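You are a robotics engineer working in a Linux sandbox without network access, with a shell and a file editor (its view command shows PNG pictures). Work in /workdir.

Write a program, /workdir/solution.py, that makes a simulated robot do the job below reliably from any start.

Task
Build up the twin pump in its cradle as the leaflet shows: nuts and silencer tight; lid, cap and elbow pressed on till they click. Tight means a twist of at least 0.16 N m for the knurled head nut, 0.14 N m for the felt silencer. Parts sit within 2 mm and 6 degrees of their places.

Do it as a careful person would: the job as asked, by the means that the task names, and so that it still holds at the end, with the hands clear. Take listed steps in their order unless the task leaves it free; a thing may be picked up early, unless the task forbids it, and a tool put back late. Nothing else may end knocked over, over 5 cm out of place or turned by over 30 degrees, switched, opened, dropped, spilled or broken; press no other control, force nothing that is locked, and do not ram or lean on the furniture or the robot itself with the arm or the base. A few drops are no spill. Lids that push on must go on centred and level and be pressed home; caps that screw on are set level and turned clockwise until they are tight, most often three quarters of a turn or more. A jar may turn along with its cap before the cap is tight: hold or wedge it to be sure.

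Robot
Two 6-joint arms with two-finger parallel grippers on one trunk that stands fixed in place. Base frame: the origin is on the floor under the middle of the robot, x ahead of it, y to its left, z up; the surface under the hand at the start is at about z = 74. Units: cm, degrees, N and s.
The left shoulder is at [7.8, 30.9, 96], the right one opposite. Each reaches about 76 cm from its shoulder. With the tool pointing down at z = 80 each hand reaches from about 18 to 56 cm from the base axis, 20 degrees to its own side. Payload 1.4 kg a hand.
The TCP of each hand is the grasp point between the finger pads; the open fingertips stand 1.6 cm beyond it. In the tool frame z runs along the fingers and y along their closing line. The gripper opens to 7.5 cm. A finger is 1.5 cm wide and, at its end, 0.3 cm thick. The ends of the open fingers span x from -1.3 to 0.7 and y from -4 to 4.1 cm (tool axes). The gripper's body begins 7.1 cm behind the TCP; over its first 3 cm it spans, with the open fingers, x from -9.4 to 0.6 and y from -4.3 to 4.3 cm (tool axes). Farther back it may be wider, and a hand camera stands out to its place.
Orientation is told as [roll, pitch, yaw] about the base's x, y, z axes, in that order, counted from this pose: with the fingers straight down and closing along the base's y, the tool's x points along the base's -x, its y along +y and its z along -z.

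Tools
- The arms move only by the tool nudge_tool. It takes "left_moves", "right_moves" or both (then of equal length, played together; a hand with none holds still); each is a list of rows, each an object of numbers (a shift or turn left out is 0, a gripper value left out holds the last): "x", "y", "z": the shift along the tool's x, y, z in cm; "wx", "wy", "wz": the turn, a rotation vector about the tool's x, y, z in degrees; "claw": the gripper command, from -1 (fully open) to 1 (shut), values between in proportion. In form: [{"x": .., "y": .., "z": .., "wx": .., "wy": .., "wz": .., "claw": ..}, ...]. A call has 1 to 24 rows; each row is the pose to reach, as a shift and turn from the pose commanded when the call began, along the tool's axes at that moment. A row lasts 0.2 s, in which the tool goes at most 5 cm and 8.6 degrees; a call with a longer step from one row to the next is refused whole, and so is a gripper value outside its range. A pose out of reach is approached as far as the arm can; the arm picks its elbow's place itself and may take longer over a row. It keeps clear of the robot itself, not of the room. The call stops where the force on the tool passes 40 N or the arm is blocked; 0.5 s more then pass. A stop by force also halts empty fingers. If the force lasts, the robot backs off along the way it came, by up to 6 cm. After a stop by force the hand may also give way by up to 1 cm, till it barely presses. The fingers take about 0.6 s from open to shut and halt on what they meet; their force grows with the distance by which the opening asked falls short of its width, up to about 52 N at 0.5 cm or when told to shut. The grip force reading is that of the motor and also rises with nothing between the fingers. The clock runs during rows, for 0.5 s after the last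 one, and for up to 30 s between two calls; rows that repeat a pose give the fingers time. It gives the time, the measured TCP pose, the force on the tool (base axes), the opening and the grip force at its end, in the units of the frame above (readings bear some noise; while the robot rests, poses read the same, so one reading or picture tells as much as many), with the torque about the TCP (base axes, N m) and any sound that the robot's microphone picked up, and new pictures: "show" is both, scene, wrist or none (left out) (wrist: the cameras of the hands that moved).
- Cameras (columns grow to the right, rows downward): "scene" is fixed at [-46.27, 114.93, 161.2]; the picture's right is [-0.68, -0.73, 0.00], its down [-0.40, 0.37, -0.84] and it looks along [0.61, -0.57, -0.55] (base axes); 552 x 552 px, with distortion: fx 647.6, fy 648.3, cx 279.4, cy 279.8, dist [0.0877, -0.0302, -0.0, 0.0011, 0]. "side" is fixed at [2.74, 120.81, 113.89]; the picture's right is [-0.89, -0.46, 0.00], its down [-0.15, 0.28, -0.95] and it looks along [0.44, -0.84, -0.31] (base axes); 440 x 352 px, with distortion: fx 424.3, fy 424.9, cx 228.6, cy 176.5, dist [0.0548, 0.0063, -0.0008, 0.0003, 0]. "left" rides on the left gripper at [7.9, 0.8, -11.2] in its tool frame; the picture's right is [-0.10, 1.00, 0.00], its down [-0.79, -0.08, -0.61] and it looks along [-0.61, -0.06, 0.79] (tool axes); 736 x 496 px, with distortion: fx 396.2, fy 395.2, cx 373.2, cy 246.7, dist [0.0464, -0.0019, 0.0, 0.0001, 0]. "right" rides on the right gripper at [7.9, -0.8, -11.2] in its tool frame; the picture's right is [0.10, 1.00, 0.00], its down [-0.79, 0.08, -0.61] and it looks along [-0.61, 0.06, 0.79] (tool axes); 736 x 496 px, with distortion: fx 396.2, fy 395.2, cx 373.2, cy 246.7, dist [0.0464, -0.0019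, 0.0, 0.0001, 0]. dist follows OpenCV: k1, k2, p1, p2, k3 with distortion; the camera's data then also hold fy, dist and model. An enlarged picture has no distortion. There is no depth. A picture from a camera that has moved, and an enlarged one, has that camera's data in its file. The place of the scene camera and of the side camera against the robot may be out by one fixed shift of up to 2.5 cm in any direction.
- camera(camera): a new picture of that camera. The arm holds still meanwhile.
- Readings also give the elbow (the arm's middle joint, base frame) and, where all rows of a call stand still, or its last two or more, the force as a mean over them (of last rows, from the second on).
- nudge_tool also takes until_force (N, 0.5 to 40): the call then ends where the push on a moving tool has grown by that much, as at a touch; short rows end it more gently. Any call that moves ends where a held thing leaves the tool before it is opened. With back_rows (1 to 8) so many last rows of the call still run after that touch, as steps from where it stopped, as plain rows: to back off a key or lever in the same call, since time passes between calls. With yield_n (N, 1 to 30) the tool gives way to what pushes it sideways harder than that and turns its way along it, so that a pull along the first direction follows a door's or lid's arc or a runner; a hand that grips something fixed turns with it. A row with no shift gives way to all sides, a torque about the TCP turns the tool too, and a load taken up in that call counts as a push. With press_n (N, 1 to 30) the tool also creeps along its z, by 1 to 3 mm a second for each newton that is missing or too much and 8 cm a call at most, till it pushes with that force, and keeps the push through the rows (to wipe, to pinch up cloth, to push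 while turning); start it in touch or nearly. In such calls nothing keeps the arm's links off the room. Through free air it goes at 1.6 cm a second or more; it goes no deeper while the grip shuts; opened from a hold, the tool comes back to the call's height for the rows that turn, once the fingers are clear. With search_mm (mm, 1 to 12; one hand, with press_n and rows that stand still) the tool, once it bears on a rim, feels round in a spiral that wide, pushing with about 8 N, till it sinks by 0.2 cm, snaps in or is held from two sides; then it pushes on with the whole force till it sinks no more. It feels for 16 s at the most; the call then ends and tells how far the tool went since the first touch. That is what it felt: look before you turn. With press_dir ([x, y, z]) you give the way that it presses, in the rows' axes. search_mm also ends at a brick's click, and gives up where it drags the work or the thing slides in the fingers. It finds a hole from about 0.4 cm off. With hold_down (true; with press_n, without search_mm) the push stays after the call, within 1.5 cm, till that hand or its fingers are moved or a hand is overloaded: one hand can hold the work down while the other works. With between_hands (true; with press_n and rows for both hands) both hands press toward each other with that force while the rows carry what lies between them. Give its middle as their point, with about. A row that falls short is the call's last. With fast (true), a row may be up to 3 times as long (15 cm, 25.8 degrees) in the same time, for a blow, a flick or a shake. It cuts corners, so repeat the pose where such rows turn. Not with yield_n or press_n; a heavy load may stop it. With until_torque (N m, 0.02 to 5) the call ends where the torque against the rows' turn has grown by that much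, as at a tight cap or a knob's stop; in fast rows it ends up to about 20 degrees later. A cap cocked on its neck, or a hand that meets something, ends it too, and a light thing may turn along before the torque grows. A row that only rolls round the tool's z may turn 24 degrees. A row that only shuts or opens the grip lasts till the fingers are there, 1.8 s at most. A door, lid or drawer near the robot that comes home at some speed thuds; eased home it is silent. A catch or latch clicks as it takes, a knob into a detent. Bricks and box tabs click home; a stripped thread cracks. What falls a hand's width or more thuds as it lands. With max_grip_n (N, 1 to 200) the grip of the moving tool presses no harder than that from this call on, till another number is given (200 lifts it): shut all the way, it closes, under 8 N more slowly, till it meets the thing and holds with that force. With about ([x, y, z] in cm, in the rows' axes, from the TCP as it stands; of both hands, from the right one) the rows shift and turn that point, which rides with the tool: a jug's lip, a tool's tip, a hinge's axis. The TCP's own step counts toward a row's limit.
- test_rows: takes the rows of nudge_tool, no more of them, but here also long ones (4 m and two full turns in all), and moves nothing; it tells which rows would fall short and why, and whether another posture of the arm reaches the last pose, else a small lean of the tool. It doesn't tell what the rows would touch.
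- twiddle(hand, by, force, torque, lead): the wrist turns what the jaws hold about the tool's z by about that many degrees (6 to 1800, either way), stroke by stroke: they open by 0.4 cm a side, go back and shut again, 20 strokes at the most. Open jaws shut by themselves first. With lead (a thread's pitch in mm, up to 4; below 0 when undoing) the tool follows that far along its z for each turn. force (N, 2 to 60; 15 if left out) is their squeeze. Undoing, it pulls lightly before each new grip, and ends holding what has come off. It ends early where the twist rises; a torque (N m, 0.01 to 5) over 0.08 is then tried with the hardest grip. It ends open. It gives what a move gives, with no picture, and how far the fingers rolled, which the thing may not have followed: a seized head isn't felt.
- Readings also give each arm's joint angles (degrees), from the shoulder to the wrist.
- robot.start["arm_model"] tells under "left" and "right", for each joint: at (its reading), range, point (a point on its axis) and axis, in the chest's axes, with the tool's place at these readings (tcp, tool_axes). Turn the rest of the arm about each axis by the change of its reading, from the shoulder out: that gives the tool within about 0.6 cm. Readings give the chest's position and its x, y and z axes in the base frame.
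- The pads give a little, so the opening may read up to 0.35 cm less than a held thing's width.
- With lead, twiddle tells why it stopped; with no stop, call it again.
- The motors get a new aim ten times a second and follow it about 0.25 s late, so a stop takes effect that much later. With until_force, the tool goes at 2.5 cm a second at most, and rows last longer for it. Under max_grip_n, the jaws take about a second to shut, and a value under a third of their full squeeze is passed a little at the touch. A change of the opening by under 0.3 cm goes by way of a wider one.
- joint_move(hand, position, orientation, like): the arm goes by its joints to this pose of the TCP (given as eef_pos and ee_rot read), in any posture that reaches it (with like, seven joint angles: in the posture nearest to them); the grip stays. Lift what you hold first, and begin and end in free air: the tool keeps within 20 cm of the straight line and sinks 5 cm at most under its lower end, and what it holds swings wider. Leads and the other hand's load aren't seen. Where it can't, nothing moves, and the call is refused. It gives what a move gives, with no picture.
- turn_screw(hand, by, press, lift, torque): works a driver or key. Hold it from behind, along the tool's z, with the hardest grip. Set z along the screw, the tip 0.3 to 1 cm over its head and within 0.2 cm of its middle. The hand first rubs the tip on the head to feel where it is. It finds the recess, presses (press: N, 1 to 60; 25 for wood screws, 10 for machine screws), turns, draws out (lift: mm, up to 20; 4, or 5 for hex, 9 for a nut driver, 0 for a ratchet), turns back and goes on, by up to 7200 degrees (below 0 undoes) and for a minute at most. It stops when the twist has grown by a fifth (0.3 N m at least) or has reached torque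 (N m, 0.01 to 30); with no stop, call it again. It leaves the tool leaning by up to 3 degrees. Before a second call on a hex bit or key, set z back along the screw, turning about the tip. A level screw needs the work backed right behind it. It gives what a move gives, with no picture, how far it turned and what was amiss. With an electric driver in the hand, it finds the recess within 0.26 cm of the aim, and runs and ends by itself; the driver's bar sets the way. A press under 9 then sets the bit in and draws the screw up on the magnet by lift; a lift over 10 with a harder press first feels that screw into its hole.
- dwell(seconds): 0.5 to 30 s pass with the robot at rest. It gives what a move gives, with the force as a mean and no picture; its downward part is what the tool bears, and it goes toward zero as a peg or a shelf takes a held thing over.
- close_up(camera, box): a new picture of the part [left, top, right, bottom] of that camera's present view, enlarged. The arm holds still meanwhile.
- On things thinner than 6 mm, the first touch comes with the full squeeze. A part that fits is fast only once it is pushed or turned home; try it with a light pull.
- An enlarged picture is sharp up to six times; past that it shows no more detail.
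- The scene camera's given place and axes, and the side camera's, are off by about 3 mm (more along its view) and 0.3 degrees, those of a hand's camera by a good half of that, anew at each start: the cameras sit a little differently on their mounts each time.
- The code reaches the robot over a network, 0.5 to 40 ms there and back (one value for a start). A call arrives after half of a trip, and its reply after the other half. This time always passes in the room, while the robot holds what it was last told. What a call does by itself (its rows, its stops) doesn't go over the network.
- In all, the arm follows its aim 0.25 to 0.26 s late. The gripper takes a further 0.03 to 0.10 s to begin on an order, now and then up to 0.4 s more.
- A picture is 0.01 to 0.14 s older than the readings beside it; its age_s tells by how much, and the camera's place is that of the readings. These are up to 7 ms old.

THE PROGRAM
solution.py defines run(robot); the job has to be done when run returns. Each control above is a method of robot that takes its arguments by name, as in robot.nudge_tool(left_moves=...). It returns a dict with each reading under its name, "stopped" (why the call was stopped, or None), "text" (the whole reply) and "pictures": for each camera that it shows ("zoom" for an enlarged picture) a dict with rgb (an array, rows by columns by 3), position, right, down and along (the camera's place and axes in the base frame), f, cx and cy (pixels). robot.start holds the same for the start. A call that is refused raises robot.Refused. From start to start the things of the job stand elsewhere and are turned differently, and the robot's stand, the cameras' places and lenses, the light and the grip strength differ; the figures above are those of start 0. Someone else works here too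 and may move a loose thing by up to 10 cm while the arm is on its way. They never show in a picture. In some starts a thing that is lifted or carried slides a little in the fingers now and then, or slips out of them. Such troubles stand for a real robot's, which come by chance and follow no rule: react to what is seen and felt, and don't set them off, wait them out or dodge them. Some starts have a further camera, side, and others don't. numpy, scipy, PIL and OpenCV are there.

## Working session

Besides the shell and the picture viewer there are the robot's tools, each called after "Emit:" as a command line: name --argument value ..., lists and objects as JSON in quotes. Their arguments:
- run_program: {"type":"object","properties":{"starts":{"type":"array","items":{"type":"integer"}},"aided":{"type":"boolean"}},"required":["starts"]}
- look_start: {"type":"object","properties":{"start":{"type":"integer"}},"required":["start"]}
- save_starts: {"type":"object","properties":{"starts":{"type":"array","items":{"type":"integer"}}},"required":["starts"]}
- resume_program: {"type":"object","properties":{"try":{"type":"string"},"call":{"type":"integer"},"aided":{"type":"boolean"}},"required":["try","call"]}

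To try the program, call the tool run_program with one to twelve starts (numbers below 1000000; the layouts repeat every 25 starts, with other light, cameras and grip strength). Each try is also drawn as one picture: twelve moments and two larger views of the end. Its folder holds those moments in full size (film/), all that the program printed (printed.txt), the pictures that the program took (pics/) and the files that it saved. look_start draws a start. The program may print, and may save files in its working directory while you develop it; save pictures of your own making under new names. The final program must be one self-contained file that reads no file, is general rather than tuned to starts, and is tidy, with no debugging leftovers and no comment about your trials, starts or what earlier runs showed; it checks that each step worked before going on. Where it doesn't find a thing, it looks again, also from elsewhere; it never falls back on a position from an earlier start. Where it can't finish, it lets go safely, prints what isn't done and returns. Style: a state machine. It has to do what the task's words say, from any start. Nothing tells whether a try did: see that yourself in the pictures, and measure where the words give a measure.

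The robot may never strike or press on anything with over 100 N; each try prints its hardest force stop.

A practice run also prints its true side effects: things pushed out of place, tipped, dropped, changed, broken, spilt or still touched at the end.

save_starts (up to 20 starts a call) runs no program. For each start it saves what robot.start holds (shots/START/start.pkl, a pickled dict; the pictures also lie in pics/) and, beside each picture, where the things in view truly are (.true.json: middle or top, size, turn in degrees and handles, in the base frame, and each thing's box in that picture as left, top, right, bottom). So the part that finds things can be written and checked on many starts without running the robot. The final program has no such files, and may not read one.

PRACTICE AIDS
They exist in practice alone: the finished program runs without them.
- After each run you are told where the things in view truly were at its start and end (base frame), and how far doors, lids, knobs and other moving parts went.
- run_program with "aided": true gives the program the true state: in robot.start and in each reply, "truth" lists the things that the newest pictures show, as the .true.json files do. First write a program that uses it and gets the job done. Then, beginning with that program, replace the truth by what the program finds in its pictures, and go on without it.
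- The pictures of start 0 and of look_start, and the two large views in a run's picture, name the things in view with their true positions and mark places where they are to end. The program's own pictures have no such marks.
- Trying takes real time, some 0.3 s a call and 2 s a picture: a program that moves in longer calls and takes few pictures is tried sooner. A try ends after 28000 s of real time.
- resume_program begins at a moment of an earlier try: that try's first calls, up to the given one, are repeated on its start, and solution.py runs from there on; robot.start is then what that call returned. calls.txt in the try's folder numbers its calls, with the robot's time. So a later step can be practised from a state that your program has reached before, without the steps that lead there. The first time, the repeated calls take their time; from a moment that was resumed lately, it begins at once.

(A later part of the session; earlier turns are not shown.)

```bash
cd /workdir; cat src/c_parts.py src/c_parts_kinds.py
```

```text
# ---------------------------------------------------------------- the hand, the pump and its parts

def camera_mount(side):
    """The hand camera's pose in the tool frame, as built."""
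    mirror = 1 if side == "left" else -1
    axes = [[-0.0985 * mirror, 0.9951, 0], [-0.7874, -0.078 * mirror, -0.6116], [-0.6085, -0.0608 * mirror, 0.7912]]
    return pose([7.9, 0.8 * mirror, -11.25], Rotation.from_matrix(np.transpose(axes)).as_matrix())


def hand_balls(side, width):
    """Centres and radii of balls that fill the hand, in the tool frame. The fingers' ends come first."""
    balls = []
    for z, back, thick in ((1.3, -0.8, 0.32), (0.7, -1.3, 0.42), (0.0, -1.8, 0.53), (-0.8, -2.4, 0.65),
                           (-1.7, -3.1, 0.9), (-2.7, -3.9, 1.3), (-3.9, -4.9, 1.8), (-5.4, -7.8, 2.4)):
        radius = thick / 2
        for x in np.linspace(0.65 - radius, back + radius, int((0.65 - back - thick) / max(radius, 0.45)) + 2):
            balls += [(x, sign * (width / 2 + radius), z, radius + 0.02 * (1.3 - z)) for sign in (-1, 1)]
    reach = max(4.4, width / 2 + 2.6) - 1.1
    balls += [(x, y, -7.9, 1.6) for x in np.linspace(-8.3, 0.1, 5) for y in np.linspace(-reach, reach, 5)]
    balls += [(-4.4, 0, z, 3.5) for z in (-11, -14, -17, -20)] + [(-8.2, 0, -10.5, 2.2)]
    camera = camera_mount(side) @ [0, 0, -1.2, 1]
    balls += [(*np.interp(k, [0, 7], [0, 1]) * (camera[:3] - [-1, 0, -13]) + [-1, 0, -13], 1.0) for k in range(7)]
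    balls.append((*camera[:3], 1.75))
    balls = np.array(balls)
    return balls[:, :3], balls[:, 3]


def hand_cover(width):
    """The solids of the hand that stand in its camera's view, in the tool frame."""
    shape = Shape()
    finger = np.array([(0.6, 0, 1.55), (-0.8, 0, 1.4), (0.6, 0.33, 1.55), (-0.8, 0.33, 1.4), (0.72, 0, -6),
                       (0.72, 2.4, -5.4), (-4.8, 0, -3.8), (-7.8, 0, -5.6), (-7.8, 2.4, -5.6)]) + [0, width / 2, 0]
    shape.solid(finger[:7].tolist() + [(-4.8, width / 2 + 2.0, -5.6)]).solid(finger[4:])
    shape.solid((finger[:7] * [1, -1, 1]).tolist() + [(-4.8, -width / 2 - 2.0, -5.6)]).solid(finger[4:] * [1, -1, 1])
    return shape.prism(outline(10.6, 11 + 0.4 * width, 0, (-4.1, 0)), -10, -6.4)


def finger_shape(side, width):
    """The edges of the fingers and their carriages, in the tool frame."""
    mirror, half = 1 if side == "left" else -1, width / 2
    shape = Shape()
    for sign in (-1, 1):
        back = (-4.743, 0.096, -3.788) if sign < 0 and half > 3 else (-3.553, 0.064, -2.256)
        for corners in ([(0.587, 0.296, 1.379), (0.649, 0.722, -1.274)], [(0.649, 0.722, -1.274), (0.719, 2.325, -5.353)],
                        [(0.437, -0.012, 1.479), (-0.777, -0.012, 1.32)], [(-0.777, -0.012, 1.32), back],
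                        [(0.587, 0.03, 1.479), (0.587, 0.15, 1.479)], [(0.587, 0.15, 1.479), (0.587, 0.27, 1.479)]):
            shape.line((np.array(corners) + [0, half, 0]) * [1, sign * mirror, 1])
    shape.line([(1.145, mirror * (-half - 0.4), -6.574), (1.145, mirror * (-half - 2.0), -6.574)])
    return shape.line([(1.119, mirror * max(half - 3.1, 0.5 - half), -6.756), (1.119, mirror * (half - 0.6), -6.756)])


def leaflet_shape():
    corners = [(0, -21, 1.0), (0, 21, 1.0), (14.9, 21, 27.0), (14.9, -21, 27.0)]
    shape = Shape(0.8)
    for k in range(4):
        shape.line([corners[k - 1], corners[k]])
    return shape.solid(corners + [(x, y, 0) for x in (0, 22) for y in (-21, 21)])



PLAN = outline(8.8, 5.6, 1.02)
BANKS, STUDS = (6.0, -6.0), (3.4, -3.4)


def pump_shape():
    """The bare pump in its cradle. The origin is on the table; the capacitor's cup lies toward +x."""
    shape = Shape(0.3).prism(outline(12.4, 22), 0, 0.77).loop(outline(12.4, 22), 0.77)
    shape.solid([(x, y, z) for x, z in circle(4.3, (0, 5.6), 16) for y in (-9.6, 9.6)])
    for y in BANKS:
        shape.prism(PLAN + [0, y], 10.1, 10.7).loop(PLAN + [0, y], 10.7).ring(1.87, 10.7, (0, y))
        shape.prism(circle(2.18, (0, y), 20), 12.3, 13.0)
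        shape.ring(2.184, 12.99, (0, y)).ring(1.93, 13.25, (0, y)).ring(0.387, 13.615, (0, y))
        for x in STUDS:
            shape.column(0.294, 11.0, 17.9, (x, y)).prism(circle(0.16, (x, y), 8), 17.9, 18.3).ring(0.164, 18.32, (x, y))
            shape.ring(0.462, 0.98, (np.sign(x) * 5.2, np.sign(y) * 10.0))
            shape.loop(outline(2.6, 2.58, 0, (np.sign(x) * 4.13, y)), 1.7)
    shape.post(1.822, (6, 0, 7.4), (6, 0, 10.06)).prism(circle(1.82, (6, 0), 20), 7.2, 9.85)
    shape.ring(1.822, 10.06, (6, 0)).ring(1.57, 9.85, (6, 0))
    shape.prism(outline(3.4, 4.0, 0, (-4.5, 0)), 7.0, 9.5).prism(outline(2.87, 3.43, 0, (-4.5, 0)), 9.0, 10.09)
    shape.loop(outline(2.87, 3.43, 0, (-4.5, 0)), 10.09).loop(outline(1.034, 2.416, 0, (-4.5, 0)), 10.37)
    for y in (-0.8, 0, 0.8):
        shape.ring(0.223, 10.51, (-4.5, y))
    return shape


def capacitor_shape():
    shape = Shape(0.2).column(1.5, 0, 6.35).ring(1.5, 0.05).ring(1.41, 6.35).ring(1.2, 6.39)
    return shape.ring(1.51, 2.92).ring(1.51, 4.3)


def lid_shape():
    top = outline(3.4, 4.0, 0.15)
    return Shape(0.2, 7.0).prism(top, 0, 1.08).loop(top, 1.08).loop(outline(3.4, 4.0, 0.4), 0)


def cap_shape():
    return Shape(0.15).column(1.775, 0, 1.88).ring(1.775, 0).ring(1.76, 1.88)


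def sleeve_shape():
    return Shape(0.25).column(2.5, 0, 3.2).ring(2.5, 0).ring(2.47, 3.2).ring(2.35, 3.2)


def plate_shape():
    shape = Shape(0.25).block(PLAN, 0, 0.98)
    for sign in (-1, 1):
        shape.ring(0.33, 0.98, (3.4 * sign, 0)).ring(0.33, 0.98, (0, 1.1 * sign))
        shape.post(0.19, (sign, 0, 1.1), (sign, 0, 1.45))
    return shape


def reed_shape():
    shape = Shape(0.15).block(outline(3.41, 1.2, 0.31), 0, 0.77).loop(outline(0.8, 2.81, 0.39), 0.19)
    return shape.prism(outline(0.9, 2.9, 0.4, corners=3), 0, 0.15).ring(0.25, 0.77, (1, 0)).ring(0.25, 0.77, (-1, 0))


def gasket_shape():
    shape = Shape(0.25).loop(PLAN, 0).loop(PLAN, 0.29).loop(outline(4.76, 3.57, 0.4), 0.29)
    for sign in (-1, 1):
        shape.prism(PLAN[PLAN[:, 0] * sign > 0].tolist() + [(2.38 * sign, 2.8), (2.38 * sign, -2.8)], 0, 0.29)
        shape.prism(outline(6, 1.0, 0, (0, 2.3 * sign)), 0, 0.29).ring(0.36, 0.29, (3.4 * sign, 0))
    return shape


def head_shape():
    """A cylinder head; its brass port lies toward -y."""
    shape = Shape(0.25).block(PLAN, 0, 2.19).ring(0.333, 2.19, (3.4, 0)).ring(0.333, 2.19, (-3.4, 0))
    return shape.ring(0.78, 2.2, (0, -1.6)).ring(0.76, 2.2, (0, 1.2))


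def nut_shape():
    shape = Shape(0.12).column(1.04, 0.42, 1.4).ring(1.04, 0.42).ring(1.02, 1.4).ring(0.322, 1.4)
    return shape.prism(circle(0.75, corners=10), 0, 0.42)


def elbow_shape():
    """The push-in elbow; its collar points toward -y."""
    def hoop(radius, y, corners=48):
        return np.insert(circle(radius, (0, 2.02), corners), 1, y, axis=1)
    shape = Shape(0.12).block(outline(1.556, 1.556, 0.21), 0.73, 2.73).column(0.49, 0, 0.73)
    for x, y in outline(1.45, 1.45):
        shape.line([(x, y, 0.85), (x, y, 2.6)])
    shape.post(0.67, (0, -0.78, 2.02), (0, -1.86, 2.02)).post(0.74, (0, -1.86, 2.02), (0, -2.12, 2.02))
    shape.line(hoop(0.74, -1.86), True).line(hoop(0.74, -2.12), True).line(hoop(0.39, -2.12), True)
    return shape.solid(np.r_[hoop(0.74, -1.86, 16), hoop(0.74, -2.12, 16)]).solid(
        np.r_[hoop(0.67, -0.6, 16), hoop(0.67, -1.86, 16)])


def silencer_shape():
    shape = Shape(0.15).column(1.6, 2.48, 5.2).column(0.81, 0.7, 2.38).column(0.49, 0, 0.7)
    shape.ring(1.5, 2.38).ring(1.625, 4.99).ring(1.1, 5.6).ring(0.285, 5.6).ring(0.49, 0)
    return shape.solid(np.r_[at_height(circle(1.6, corners=20), 5.2), at_height(circle(1.3, corners=20), 5.6)])


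def pipe_shape():
    """The link pipe, which runs along y. The origin is midway between the ends of its legs."""
    shape = Shape(0.2).post(0.465, (0, -3.4, 3.55), (0, 3.4, 3.55))
    shape.solid([(x, y, z) for x, z in circle(0.465, (0, 3.55), 12) for y in (-4.4, 4.4)])
    for sign in (-1, 1):
        shape.column(0.465, 0, 2.55, (0, 4.4 * sign)).ring(0.465, 0, (0, 4.4 * sign))
        bend = [(0, sign * y, z) for y, z in circle(1.0, (3.4, 2.55), 12)[:4]]
        for start, end in zip(bend, bend[1:]):
            shape.post(0.465, start, end)
    return shape


def holder_shape():
    """The bar that holds the pipe, and the pipe's bores in it, on the table."""
    shape = Shape(0.3).block(outline(3.2, 20, 0.2, corners=3), 0, 1.16)
    for y in (-8.4, -4.4, 4.4, 8.4):
        shape.ring(0.555, 1.16, (0, y))
    return shape


def dots(z, *points):
    """Points at one height, each with its mirror images about both axes."""
    return at_height(np.unique([(sx * x, sy * y) for x, y in points for sx in (-1, 1) for sy in (-1, 1)], axis=0), z)


def hoop(radius, z, centre=(0, 0), count=12):
    return at_height(circle(radius, centre, count), z)


def surroundings(points, height, colour="mat"):
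    """The paint group that asks for this colour all round a thing."""
    return colour, 0.85, at_height(points[:, :2], 0), at_height(points[:, :2], height)


class Kind:
    """One kind of part.

    period: the turn after which it looks the same, 0 if it is round.
    grips: for each closing line, its yaw against the part's y, the part's width along it, and its middle.
    floor: how far above its foot the fingertips stay.
    lead: how far above its seat it first meets the pump.
    fastening: what makes it fast, if anything: "click" or "screw".
    """

    def __init__(self, name, shape, paint, period, grips, floor, lead, fastening=None, rests=(0.0,), upright=False):
        self.name, self.shape, self.paint, self.period = name, shape, paint, period
        self.grips, self.floor, self.lead, self.fastening = grips, floor, lead, fastening
        self.rests, self.upright = rests, upright
        corners = np.concatenate([solid.corners for solid in shape.solids])
        self.hull = corners[ConvexHull(corners).vertices]
        self.height = corners[:, 2].max()
        self.radius = np.linalg.norm(corners[:, :2], axis=1).max()
        low, high = corners.min(0), corners.max(0)
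        lattice = np.array(list(itertools.product(*(np.linspace(a, b, int((b - a) / 1.6) + 2) for a, b in zip(low, high)))))
        radial = np.linalg.norm(lattice[:, :2], axis=1, keepdims=True)
        self.bulk = np.c_[lattice[:, :2] * np.minimum(self.radius / np.maximum(radial, 1e-6), 1), lattice[:, 2]]

    def alike(self, where):
        """All poses in which the part lies as it does in this one."""
        return np.array([where @ pose(yaw=yaw) for yaw in np.arange(0, 360, self.period or 15)])

    def grasps(self, tilts):
        """The ways to hold the part with the tool leaning by these angles."""
        found = []
        for (yaw, width, middle), tilt in itertools.product(self.grips, tilts):
            for way in (0, 180) if self.period == 360 else (0,):
                rotation = leaning(yaw + way, tilt)
                nip = rotation @ [0.55 * np.clip(tilt / 25, 0, 1), 0, 1.5]
                lowest = (np.array([[0.6, 0, 1.5], [-0.8, 0, 1.35]]) @ rotation[2]).min()
                tool = pose([-nip[0], middle - nip[1], self.floor - lowest], rotation)
                found.append(Grasp(inverse(tool), width, tilt))
        return found


class Grasp:
    """A way to hold a part: `hold` is the part's pose in the tool frame."""

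    def __init__(self, hold, width, tilt):
        self.hold, self.width, self.tilt = hold, width, tilt
        self.wide = min(width + 1.5, 7.5)
        self.loose = width + 0.6

    def tool(self, where):
        return where @ inverse(self.hold)


class Part:
    def __init__(self, kind, where, rest=0.0, rank=1.0):
        self.kind, self.pose, self.rest, self.rank = kind, where, rest, rank

    @property
    def place(self):
        return self.pose[:3, 3]

    @property
    def level(self):
        """Its pose, set flat on what it rests on."""
        return pose([*self.place[:2], TABLE + self.rest], yaw=yaw_of(self.pose))

    @property
    def fixture(self):
        """The holder or the stand that it rests on, if any."""
        return {PIPE: HOLDER, GASKET: STAND}.get(self.kind) if self.rest else None

    def body(self):
        """Its solids together with those of its fixture."""
        return Shape().add(self.kind.shape).add(self.fixture or Shape(), pose(-self.rest * UP))


AROUND_PLAN = dots(0, (5.1, 0), (5.1, 1.6), (3.6, 3.5), (1.8, 3.5), (0, 3.5))
HEAD_FACE = dots(2.2, (2.4, 0), (3.7, 1.9), (2.0, 2.2), (2.5, 1.0))
BRASS_PORT = ("yellow", 0.45, hoop(0.62, 2.15, (0, -1.6), 8), hoop(0.35, 2.1, (0, -1.6), 8), hoop(0.8, 2.2, (0, -1.6), 8))

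CAPACITOR = Kind("capacitor", capacitor_shape(),
                 Paint(("dark", 0.75, hoop(0.7, 6.4)), ("not dark", 0.6, hoop(1.3, 6.35), hoop(1.5, 5.5)),
                       surroundings(circle(2.1, corners=12), 6.3)),
                 0, [(0, 3.0, 0)], 3.6, 2.7)
LID = Kind("lid", lid_shape(),
           Paint(("yellow", 0.9, dots(1.08, (0, 0), (1.2, 1.5), (1.3, 0), (0, 1.6))),
                 surroundings(dots(0, (2.2, 0), (2.2, 1.4), (1.1, 2.5), (0, 2.5)), 1.08, "not yellow")),
           180, [(0, 4.0, 0), (90, 3.4, 0)], 0.2, 1.0, "click")
CAP = Kind("cap", cap_shape(),
           Paint(("plain", 0.85, np.r_[hoop(0.6, 1.9), hoop(1.35, 1.9)]), ("dark", 0.5, hoop(1.35, 1.9)),
                 surroundings(circle(2.4, corners=12), 1.9)),
           0, [(0, 3.55, 0)], 0.4, 1.7, "click")
SLEEVE = Kind("sleeve", sleeve_shape(),
              Paint(("dark", 0.7, hoop(2.4, 3.2, count=16), hoop(2.35, 2.0, count=16)),
                    surroundings(circle(3.1, corners=16), 3.2)),
              0, [(0, 5.0, 0)], 1.0, 2.6)
PLATE = Kind("valve plate", plate_shape(),
             Paint(("light", 0.85, dots(0.98, (2.3, 0), (3.7, 1.9), (2.0, 2.2), (0.7, 2.1))),
                   ("not yellow", 0.95, dots(0.98, (0.6, 1.6), (0, 2.2), (0, 1.0))), surroundings(AROUND_PLAN, 0.98)),
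             180, [(0, 5.6, 0)], 0.15, 4.42)
REED = Kind("reed valve", reed_shape(),
            Paint(("blue", 0.75, dots(0.77, (0, 0), (0.45, 0.2), (1.45, 0.2))),
                  surroundings(dots(0, (2.3, 0), (1.4, 1.2)), 0.77, "not blue")),
            180, [(90, 3.41, 0)], 0.08, 0.72)
GASKET = Kind("gasket", gasket_shape(),
              Paint(("red", 0.85, dots(0.29, (0, 2.3), (1.8, 2.3), (3.4, 1.7), (3.4, 0.9))),
                    ("not red", 0.9, dots(0.29, (1.5, 1.0), (0, 0))), surroundings(AROUND_PLAN, 0.29, "not red")),
              180, [(0, 5.6, 0)], -0.1, 3.44, rests=(1.7, 0.0))
BLACK_HEAD = Kind("black head", head_shape(),
                  Paint(("dark", 0.85, HEAD_FACE), BRASS_PORT, surroundings(AROUND_PLAN, 2.19)),
                  360, [(0, 5.6, 0)], 0.6, 3.15)
SILVER_HEAD = Kind("silver head", head_shape(),
                   Paint(("light", 0.8, HEAD_FACE), BRASS_PORT, surroundings(AROUND_PLAN, 2.19)),
                   360, [(0, 5.6, 0)], 0.6, 3.15)
NUT = Kind("nut", nut_shape(),
           Paint(("plain", 0.8, hoop(0.68, 1.4, count=8)), surroundings(circle(1.6, corners=10), 1.4)),
           0, [(0, 2.06, 0)], 0.35, 0.96, "screw", upright=True)
ELBOW = Kind("elbow", elbow_shape(),
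             Paint(("yellow", 0.7, dots(2.73, (0.4, 0.4), (0, 0))),
                   ("blue", 0.45, *([(x, y, z) for x, z in circle(0.7, (0, 2.02), 8)[1:4]] for y in (-1.8, -2.0, -2.2))),
                   surroundings(dots(0, (1.4, 0), (1.3, 1.3)), 2.73, "not yellow")),
             360, [(90, 1.556, 0), (0, 2.9, -0.67)], 1.1, 0.73, "click")
SILENCER = Kind("silencer", silencer_shape(),
                Paint(("paper", 0.8, hoop(0.7, 5.6, count=8)), ("dark", 0.7, hoop(1.45, 5.4)),
                      surroundings(circle(2.2, corners=12), 5.4, "not dark")),
                0, [(0, 3.22, 0)], 3.2, 0.7, "screw", upright=True)
PIPE = Kind("pipe", pipe_shape(),
            Paint(("copper", 0.75, dots(3.6, (0, 0), (0, 1.2), (0, 2.4), (0, 3.6))),
                  ("not copper", 0.9, dots(3.6, (0, 5.6), (1.1, 0), (1.1, 1.8)))),
            180, [(90, 0.93, 0)], 2.3, 0.86, rests=(0.3,))
KINDS = (GASKET, PIPE, BLACK_HEAD, SILVER_HEAD, PLATE, LID, SILENCER, CAPACITOR, SLEEVE, ELBOW, REED, CAP, NUT)

CRADLE_PAINT = Paint(("copper", 0.4, dots(0.77, (5.8, 0), (5.8, 3), (5.8, 8.5), (4, 10.5), (1.5, 10.5))),
                     ("not mat", 0.9, dots(10.7, (0, 6), (3, 4.5), (3, 7.5), (0, 0))),
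                     ("not copper", 0.95, dots(0, (7.5, 0), (7.5, 5), (7.5, 10), (0, 12.3), (4, 12.3))))
LEAFLET_RIM = np.array([(0, y, 1.0) for y in range(-20, 21, 4)] + [(14.9, y, 27.0) for y in range(-20, 21, 4)]
                       + [(14.9 * k / 8, y, 1 + 26 * k / 8) for k in range(1, 8) for y in (-21, 21)])
LEAFLET, HOLDER = leaflet_shape(), holder_shape()
STAND = Shape().prism(outline(12.4, 9.4), 0, 0.7).prism(outline(6.5, 3.4), 0, 1.65)
```

```bash
cd /workdir; cat src/d_arm.py src/e_route.py
```

```text
# ---------------------------------------------------------------- the arms

class Chain:
    """The links of one arm. All methods take any number of postures at once."""

    UPPER, FORE, BEND, WRIST, HAND, ASIDE = 26.4, 25.23, 13.77, 7.39, 16.64, 4.39
    LOW = np.array([-148.0, -88.0, BEND + 4, -88.0, 2.0, -118.0])
    HIGH = np.array([173.0, 118.0, 175.0, 88.0, 178.0, 118.0])

    def __init__(self, side):
        self.sign = 1.0 if side == "right" else -1.0
        self.foot = np.array([6.0, -30.0 * self.sign, 96.0])

    def forward(self, joints):
        """The places and the axes of the joints, and the tool's pose."""
        swing, lift, elbow, nod, sway, roll = np.radians(np.moveaxis(np.asarray(joints, float), -1, 0))[..., None]
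        out = np.cos(swing) * [1, 0, 0] + np.sin(swing) * [0, self.sign, 0]
        across = np.cross(UP, out)

        def lean(angle):
            return np.sin(angle) * out + np.cos(angle) * UP
        pitch = lift + elbow + nod
        shoulder = self.foot + 2 * out
        middle = shoulder + self.UPPER * lean(lift)
        wrist = middle + self.FORE * lean(lift + elbow - np.radians(self.BEND))
        knuckle = wrist + self.WRIST * lean(pitch)
        z = lean(pitch) * np.sin(sway) + across * self.sign * np.cos(sway)
        flat = lean(pitch + np.pi / 2)
        x = flat * np.cos(roll) + np.cross(z, flat) * self.sign * np.sin(roll)
        tool = np.zeros(z.shape[:-1] + (4, 4))
        tool[..., :3, :] = np.stack([x, np.cross(z, x), z, knuckle + self.HAND * z + self.ASIDE * x], -1)
        tool[..., 3, 3] = 1
        places = np.stack([shoulder - 2 * out, shoulder, middle, wrist, knuckle, knuckle], -2)
        axes = np.stack([self.sign * np.cross(out, across), across, across, across, self.sign * flat, self.sign * z], -2)
        return places, axes, tool

    def tool(self, joints):
        return self.forward(joints)[2]

    def solve(self, tool):
        """The joint angles for a pose of the tool; out of reach, the elbow is straight."""
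        x, z = tool[..., :3, 0], tool[..., :3, 2]
        knuckle = tool[..., :3, 3] - self.HAND * z - self.ASIDE * x - self.foot
        out = unit(knuckle * [1, 1, 0])
        pitch = np.arctan2((z * out).sum(-1), z[..., 2]) % (2 * np.pi)
        sway = np.arcsin(np.clip((z * np.cross(UP, out)).sum(-1), -1, 1))
        far = (knuckle * out).sum(-1) - 2 - self.WRIST * np.sin(pitch)
        high = knuckle[..., 2] - self.WRIST * np.cos(pitch)
        fold = (far ** 2 + high ** 2 - self.UPPER ** 2 - self.FORE ** 2) / (2 * self.UPPER * self.FORE)
        fold = np.arccos(np.clip(fold, -1, 1))
        lift = np.arctan2(far, high) - np.arctan2(self.FORE * np.sin(fold), self.UPPER + self.FORE * np.cos(fold))
        elbow = fold + np.radians(self.BEND)
        flat = out * np.cos(pitch)[..., None] - UP * np.sin(pitch)[..., None]
        roll = np.arctan2((x * np.cross(z, flat)).sum(-1), (x * flat).sum(-1))
        return np.degrees(np.stack([self.sign * np.arctan2(out[..., 1], out[..., 0]), lift, elbow, pitch - lift - elbow,
                                    np.pi / 2 - self.sign * sway, self.sign * roll], -1))

    def slack(self, joints):
        """Degrees left to the nearest joint limit."""
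        return np.minimum(joints - self.LOW, self.HIGH - joints).min(-1)

    def rates(self, joints, point):
        """How a point that rides with the tool shifts and turns for each joint's degree, in base axes."""
        places, axes, _ = self.forward(joints)
        return np.r_[np.radians(np.cross(axes, point - places)).T, axes.T]

    def torques(self, joints):
        """The torque of the arm's weight on each joint, in N m."""
        places, axes, tool = self.forward(joints)
        hand = tool[..., :3, :] @ [-2, 0, -12, 1]
        masses = ((places[..., 1:3, :].mean(-2), 1.0, 2), (places[..., 2:4, :].mean(-2), 1.0, 3),
                  (places[..., 4, :], 0.6, 4), (hand, 0.7, 6))
        return sum((np.cross(where[..., None, :] - places, -0.098 * mass * UP) * axes).sum(-1) * (np.arange(6) < count)
                   for where, mass, count in masses)


class Gauge:
    """Kalman filter of how the true arms differ from their readings, and of where the pump stands.

    Per arm it holds the joints' zero errors and their give under load, a step of the arm's foot,
    a step of the tool, and a further step of the tool that holds only near the present posture.
    """

    ZERO, GIVE, FOOT, TOOL, LOCAL = (slice(6 * k, 6 * k + 6) for k in range(5))
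    PUMP = slice(60, 66)
    LOCAL_DOUBT = np.array([0.06, 0.06, 0.06, 0.2, 0.2, 0.2])

    def __init__(self):
        doubt = np.r_[[2.6] * 6, 0.01, 0.12, 0.25, 0.5, 0.5, 0.4, 0.15, 0.15, 0.15, 0.3, 0.6, 0.2,
                      0.08, 0.08, 0.12, 0.25, 0.25, 0.25, self.LOCAL_DOUBT]
        state = np.zeros(30)
        state[self.GIVE] = 0.0, 0.03, 0.1, 0.6, 1.0, 0.4
        self.state = np.r_[state, state, np.zeros(6)]
        self.doubt = np.diag(np.r_[doubt, doubt, np.full(6, 1e-3)] ** 2)
        self.pump_origin = None

    @property
    def pump(self):
        return self.pump_origin @ step(self.state[self.PUMP])

    def place_pump(self, where):
        self.pump_origin = where
        self.state[self.PUMP] = 0
        self.doubt[self.PUMP, :] = self.doubt[:, self.PUMP] = 0
        self.doubt[self.PUMP, self.PUMP] = spread([2, 2, 0.15], [0.1, 0.1, 4])

    def learn(self, rows, total, offset, left):
        """Takes in a result `offset` with covariance `left`, where `total` was its covariance beforehand."""
        gain = self.doubt @ rows.T @ np.linalg.inv(total)
        self.state += gain @ offset
        self.doubt -= gain @ (total - left) @ gain.T
        self.doubt = (self.doubt + self.doubt.T) / 2

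    def fade(self, first, keep):
        """Lets the local step of the arm whose states begin at `first` fade after a move."""
        local = np.arange(first + self.LOCAL.start, first + self.LOCAL.stop)
        self.state[local] *= keep
        self.doubt[local, :] *= keep
        self.doubt[:, local] *= keep
        self.doubt[local, local] += (1 - keep ** 2) * self.LOCAL_DOUBT ** 2


class Arm:
    """One arm: its readings, its true pose, and moves that allow for the friction in its joints."""

    OPEN = 7.5
    FRICTION = np.array([0.3, 0.8, 0.6, 0.55, 0.55, 0.55])
    PLAY = np.array([0.15, 0.03, 0.0, 0.0, 0.08, 0.03])
    SUBSETS = np.array(list(itertools.product((0.0, 1.0), repeat=6)))

    def __init__(self, robot, side, gauge):
        self.robot, self.side, self.gauge = robot, side, gauge
        self.chain = Chain(side)
        self.first = 0 if side == "left" else 30
        self.mount = camera_mount(side)
        self.lags = np.array([-self.FRICTION, self.FRICTION])
        self.joints, self.clicks = None, 0
        self.take(robot.start)
        self.aim, self.astray = self.joints.copy(), True
        # The joints' errors are known to all but cancel at the fingertips.
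        posture = np.array([0.0, 26.0, 94.0, 60.0, 90.0, 0.0])
        rows = self.sensitivity(posture)[:3]
        miss = step_of(inverse(self.true(posture)) @ shifted(self.chain.tool(posture), -0.4 * UP))[:3]
        total, noise = rows @ gauge.doubt @ rows.T, 0.3 ** 2 * np.eye(3)
        share = total @ np.linalg.inv(total + noise)
        gauge.learn(rows, total, share @ miss, share @ noise)

    # -- readings and true poses

    def take(self, reply):
        turned = Rotation.from_euler("xyz", reply[self.side + "_ee_rot"], degrees=True).as_matrix()
        joints = self.chain.solve(pose(reply[self.side + "_eef_pos"], turned @ DOWNWARD))
        if self.joints is not None:
            self.gauge.fade(self.first, 0.95 * np.exp(-norm(joints - self.joints) / 25))
        self.joints = joints
        self.width = float(reply[self.side + "_width"])
        self.force = np.array(reply[self.side + "_wrist_force"], float)
        self.reply = reply
        self.clicks += "click" in reply.get("text", "")

    def errors(self, part):
        return self.gauge.state[self.first:self.first + 30][part]

    def foot_step(self):
        foot = pose(self.chain.foot)
        return foot @ step(self.errors(Gauge.FOOT)) @ inverse(foot)

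    def bend(self, joints):
        return self.errors(Gauge.ZERO) + self.errors(Gauge.GIVE) * self.chain.torques(joints)

    def true(self, joints):
        """The tool's true pose at these readings."""
        return self.foot_step() @ self.chain.tool(joints + self.bend(joints)) @ step(
            self.errors(Gauge.TOOL) + self.errors(Gauge.LOCAL))

    def joints_for(self, tool):
        """The readings at which the tool truly has this pose."""
        links = self.chain.solve(inverse(self.foot_step()) @ tool @ inverse(
            step(self.errors(Gauge.TOOL) + self.errors(Gauge.LOCAL))))
        return links - self.bend(links - self.errors(Gauge.ZERO))

    def slack(self, joints):
        return np.minimum(self.chain.slack(joints), (joints + self.bend(joints))[..., 2] - Chain.LOW[2])

    @property
    def links(self):
        """The readings less the play in the gears."""
        return self.joints - self.PLAY * np.clip((self.aim - self.joints) / 0.3, -1, 1)

    @property
    def tool(self):
        return self.true(self.links)

    @property
    def camera(self):
        return self.tool @ self.mount

    def sensitivity(self, joints):
        """How the tool's true pose, as a step in its own frame, changes with the gauge's states."""
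        tool = self.true(joints)
        rates = np.kron(np.eye(2), tool[:3, :3].T) @ self.chain.rates(joints + self.bend(joints), tool[:3, 3])
        rows = np.zeros((6, len(self.gauge.state)))
        rows[:, self.first:self.first + 30] = np.c_[
            rates, rates * self.chain.torques(joints), adjoint(inverse(tool) @ pose(self.chain.foot)), np.eye(6), np.eye(6)]
        return rows

    # -- moves

    def claw(self, width):
        return float(np.clip(1 - 2 * width / self.OPEN, -1, 1))

    def send(self, aims, width=None, **options):
        """Plays these joint aims as rows of one call."""
        back = inverse(self.chain.tool(self.aim))
        rows = [dict(zip(("x", "y", "z", "wx", "wy", "wz"), map(float, step_of(back @ tool))))
                for tool in self.chain.tool(np.array(aims))]
        if width is not None:
            rows = [dict(row, claw=self.claw(width)) for row in rows]
        self.take(self.robot.nudge_tool(**{self.side + "_moves": rows}, **options))
        self.aim = np.array(aims[-1])
        if self.reply["stopped"] or "press_n" in options or np.abs(self.aim - self.joints).max() > 6:
            self.aim, self.astray = self.joints.copy(), True
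        return self.reply

    def leads(self, change):
        """How far the aims must run ahead for the joints to make this change against their friction."""
        leads = np.where(change > 0, self.lags[1], self.lags[0])
        return np.where(np.abs(change) > 0.08, leads, self.aim - self.joints)

    def learn_lags(self, change):
        lag = self.aim - self.joints
        for k in np.flatnonzero(np.abs(change) > 0.4):
            row = int(change[k] > 0)
            self.lags[row, k] += 0.3 * np.clip(lag[k] - self.lags[row, k], -0.5, 0.5)

    def follow(self, path, pace=4.0, width=None, **options):
        """Moves through these readings, gently at both ends, at `pace` cm a row at most. False if stopped."""
        path = np.r_[[self.joints], path]
        tools = self.chain.tool(path)
        shifts = np.linalg.norm(np.diff(tools[:, :3, 3], axis=0), axis=1)
        turns = Rotation.from_matrix(tools[:-1, :3, :3].transpose(0, 2, 1) @ tools[1:, :3, :3]).magnitude()
        run = np.r_[0, np.cumsum(np.maximum(shifts / pace, np.degrees(turns) / min(1.7 * pace + 1, 6.5)) + 1e-6)]
        count = int(np.ceil(run[-1] + 1.0))
        speeds = np.minimum(np.minimum(np.arange(count), np.arange(count)[::-1]) + 0.5, 1.0)
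        marks = np.r_[0, np.cumsum(speeds)] * run[-1] / speeds.sum()
        stations = np.stack([np.interp(marks, run, column) for column in path.T], 1)
        aims, turning, leads = [], stations[0].copy(), self.aim - self.joints
        change = np.zeros(6)
        for station in stations[1:]:
            moved = np.abs(station - turning) > 0.08
            change = np.where(moved, np.where((station - turning) * change > 0, change, 0) + station - turning, change)
            turning = np.where(moved, station, turning)
            leads = leads + np.clip(np.where(change == 0, leads, self.leads(np.sign(change))) - leads, -1.0, 1.0)
            aims.append(station + leads)
        aims[-1] = stations[-1] + np.where(change == 0, leads, self.leads(np.sign(change)))
        aims = self.short_rows(aims)
        for first in range(0, len(aims), 24):
            if self.send(aims[first:first + 24], width, **options)["stopped"]:
                return False
        return True

    def short_rows(self, aims):
        """Splits rows that would be refused as too long."""
        rows, last = [], self.aim
        for aim in aims:
            move = step_of(inverse(self.chain.tool(last)) @ self.chain.tool(aim))
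            count = int(max(norm(move[:3]) / 4.7, norm(move[3:]) / 8.2)) + 1
            rows += [last + (aim - last) * k / count for k in range(1, count + 1)]
            last = aim
        return rows

    def line(self, start, goal):
        """The readings along a straight move of the tool."""
        shift, turned = goal[:3, 3] - start[:3, 3], turn_of(goal[:3, :3] @ start[:3, :3].T)
        count = int(max(norm(shift) / 0.6, norm(turned) / 3)) + 1
        return self.joints_for(np.array([pose(start[:3, 3] + shift * k / count, turn(turned * k / count) @ start[:3, :3])
                                         for k in range(1, count + 1)]))

    def glide(self, goal, pace=1.5, **options):
        """Moves the tool straight to a true pose."""
        return self.follow(self.line(self.tool, goal), pace, **options)

    def miss(self, goal, point):
        """What is left to go, in base axes, at a point of the tool."""
        tool = self.tool
        return np.r_[carry(goal, point) - carry(tool, point), turn_of(goal[:3, :3] @ tool[:3, :3].T)]

    def best_change(self, miss, point, scales):
        """The change of the joints that best removes the miss, sparing joints whose jerks would do more harm."""
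        rates = self.chain.rates(self.joints, carry(self.chain.tool(self.joints), point)) / scales[:, None]
        used = rates * self.SUBSETS[:, None, :]
        changes = np.linalg.solve(used.transpose(0, 2, 1) @ used + 0.02 * np.eye(6),
                                  (used.transpose(0, 2, 1) @ (miss / scales))[..., None])[..., 0]
        costs = ((changes @ rates.T - miss / scales) ** 2).sum(1) + self.SUBSETS @ (0.1 ** 2 * (rates ** 2).sum(0))
        return changes[np.argmin(costs[1:]) + 1]

    def creep(self, goal, point, scales, rows=1, free=True):
        """One small move toward a true pose."""
        change = self.best_change(self.miss(goal, point), point, scales)
        before, way = self.joints, np.sign(change)
        aim = self.joints + change + self.leads(way) + self.PLAY * way - (self.joints - self.links)
        aim = np.where(way * (aim - self.aim) < np.abs(change) * 0.6, self.aim + 0.6 * change, aim)
        aim = np.where(way == 0, self.aim, aim)
        start = aim - change
        self.send(self.short_rows([start + change * k / rows for k in range(1, rows + 1)]))
        if free:
            self.learn_lags(self.joints - before)

    def settle(self, goal, point=(0, 0, 0), across=0.06, along=0.12, angle=1.0, tries=8):
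        """Brings a point of the tool to its place in free air, within these bounds. True if it got there."""
        scales = np.array([across, across, along, angle, angle, 0.7 * angle])
        for attempt in range(tries + 1):
            miss = self.miss(goal, point) / scales
            if max(norm(miss[:2]), abs(miss[2]), norm(miss[3:])) < 1 + 0.08 * attempt:
                return True
            if attempt < tries:
                self.creep(goal, point, scales)
        return False

    def grip(self, width, rows=1, **options):
        return self.send([self.aim] * rows, width, **options)

    def regain(self):
        """Makes the aim known again after the robot has moved it by itself. Needs free air."""
        aim = self.chain.tool(self.aim)
        angles = Rotation.from_matrix(aim[:3, :3] @ DOWNWARD).as_euler("xyz", degrees=True)
        self.take(self.robot.joint_move(hand=self.side, position=aim[:3, 3].tolist(), orientation=angles.tolist(),
                                        like=list(self.reply[self.side + "_joint angles"])))
        self.astray = False

    # -- pictures

    def picture(self):
        return View(self.robot.camera(camera=self.side)["pictures"][self.side])

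    def close_up(self, lens, points, sharpness=55.0):
        """An enlarged picture of these points of the camera's frame, with at most so many pixels to the cm."""
        pixels = lens.project(points).clip(0, lens.size - 1)
        least = lens.focal[0] / (sharpness * points[:, 2].mean())
        size = np.clip(max((np.ptp(pixels, axis=0) / lens.size).max() * 1.1, least), 0.17, 1) * lens.size
        corner = np.clip((pixels.min(0) + pixels.max(0) - size) / 2, 0, lens.size - size)
        box = [int(value) for value in np.r_[corner, corner + size]]
        return View(self.robot.close_up(camera=self.side, box=box)["pictures"]["zoom"])


# ---------------------------------------------------------------- room to move

class Space:
    """The room that an arm has among obstacles, with a given opening and load."""

    ROOMY, HIGH = 1.7, 7.8

    def __init__(self, arm, obstacles, width, load=None):
        self.arm, self.obstacles = arm, obstacles
        self.centres, self.radii = hand_balls(arm.side, width)
        self.low = self.centres[:, 2] > -0.5
        if load is not None:
            self.centres = np.r_[self.centres, load]
            self.radii = np.r_[self.radii, np.zeros(len(load))]
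            self.low = np.r_[self.low, np.ones(len(load), bool)]

    def gaps(self, joints, enough=ROOMY, graze=0.0):
        """The narrowest gap at each posture. Fingertips and load may come `graze` nearer to the table."""
        return np.minimum(*self.room(joints, enough, graze))

    def room(self, joints, enough=ROOMY, graze=0.0):
        """For each posture, the gap to the obstacles and the height over the table."""
        tools = self.arm.true(joints)
        centres = self.centres @ tools[:, :3, :3].transpose(0, 2, 1) + tools[:, None, :3, 3]
        places, axes, _ = self.arm.chain.forward(joints)
        motor = -self.arm.chain.sign * axes[:, 4]
        links = [places[:, 2] + share * (places[:, 3] - places[:, 2]) for share in (0.3, 0.5, 0.7, 0.85, 1.0)]
        links += [places[:, 3:5].mean(1), places[:, 4] + 3.5 * motor, places[:, 4] + 6.5 * motor]
        centres = np.concatenate([centres, np.stack(links, 1)], 1)
        radii = np.r_[self.radii, np.full(len(links), 4.6)]
        above = centres[..., 2] - radii - TABLE + graze * np.r_[self.low, np.zeros(len(links))]
        return self.obstacles.gaps(centres, radii, enough).min(1), above.min(1)

    def route(self, start, goal):
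        """Readings along a clear way between two postures, or None."""
        ends = np.array([start, goal])
        end_gaps, end_heights = self.room(ends)
        end_places = self.arm.chain.tool(ends)[:, :3, 3]

        def leg(a, b):
            count = int(np.abs((b - a) * [1.0, 1.0, 0.8, 0.5, 0.4, 0.3]).max() / 1.2) + 1
            return a + np.outer(np.arange(1, count + 1) / count, b - a)

        def clear(joints):
            away = np.linalg.norm(self.arm.chain.tool(joints)[:, None, :3, 3] - end_places, axis=2)
            gaps, heights = self.room(joints)
            roomy = gaps >= np.minimum((end_gaps - 0.15 + 0.15 * away).min(1), self.ROOMY - 0.2)
            high = heights >= np.minimum((end_heights - 0.5 + 0.25 * away).min(1), self.HIGH)
            return roomy & high & (self.arm.slack(joints) > min(self.arm.slack(ends).min() - 0.1, 0))

        if clear(leg(start, goal)).all():
            return leg(start, goal)
        random = np.random.default_rng(0)
        for count, wander in ((60, 1.0), (150, 1.6)):
            nodes = start + np.outer(random.uniform(-0.5, 1.5, count).clip(0, 1), goal - start)
            change = random.normal(size=(count, 6)) * [4, 0, 9, 6, 4, 8] * wander
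            change[:, 1] = -random.uniform(2, 32 * wander, count)
            change[:, 3] -= change[:, 1] * random.uniform(0.3, 1, count) + change[:, 2]
            nodes = nodes + change
            raised = np.array([shifted(tool, UP * rise) for tool in self.arm.true(ends) for rise in (2, 4, 7, 11, 16)])
            nodes = np.r_[self.arm.joints_for(raised), nodes]
            nodes = nodes[self.arm.slack(nodes) > 3]
            nodes = np.r_[ends, nodes[clear(nodes)]]
            lengths = np.linalg.norm((nodes[:, None] - nodes) * [1.0, 1.0, 0.8, 0.5, 0.4, 0.3], axis=2) + 4
            lengths[0, 1] = lengths[1, 0] = np.inf
            checked = set()
            for _ in range(4 * count):
                total, before = dijkstra(np.where(np.isfinite(lengths), lengths, 0), indices=1, return_predecessors=True)
                if not np.isfinite(total[0]):
                    break
                stops = [0]
                while stops[-1] != 1:
                    stops.append(before[stops[-1]])
                for a, b in zip(stops, stops[1:]):
                    if (a, b) not in checked and not clear(leg(nodes[a], nodes[b])).all():
                        lengths[a, b] = lengths[b, a] = np.inf
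                        break
                    checked.add((a, b))
                else:
                    return np.concatenate([leg(nodes[a], nodes[b]) for a, b in zip(stops, stops[1:])])
        return None
```

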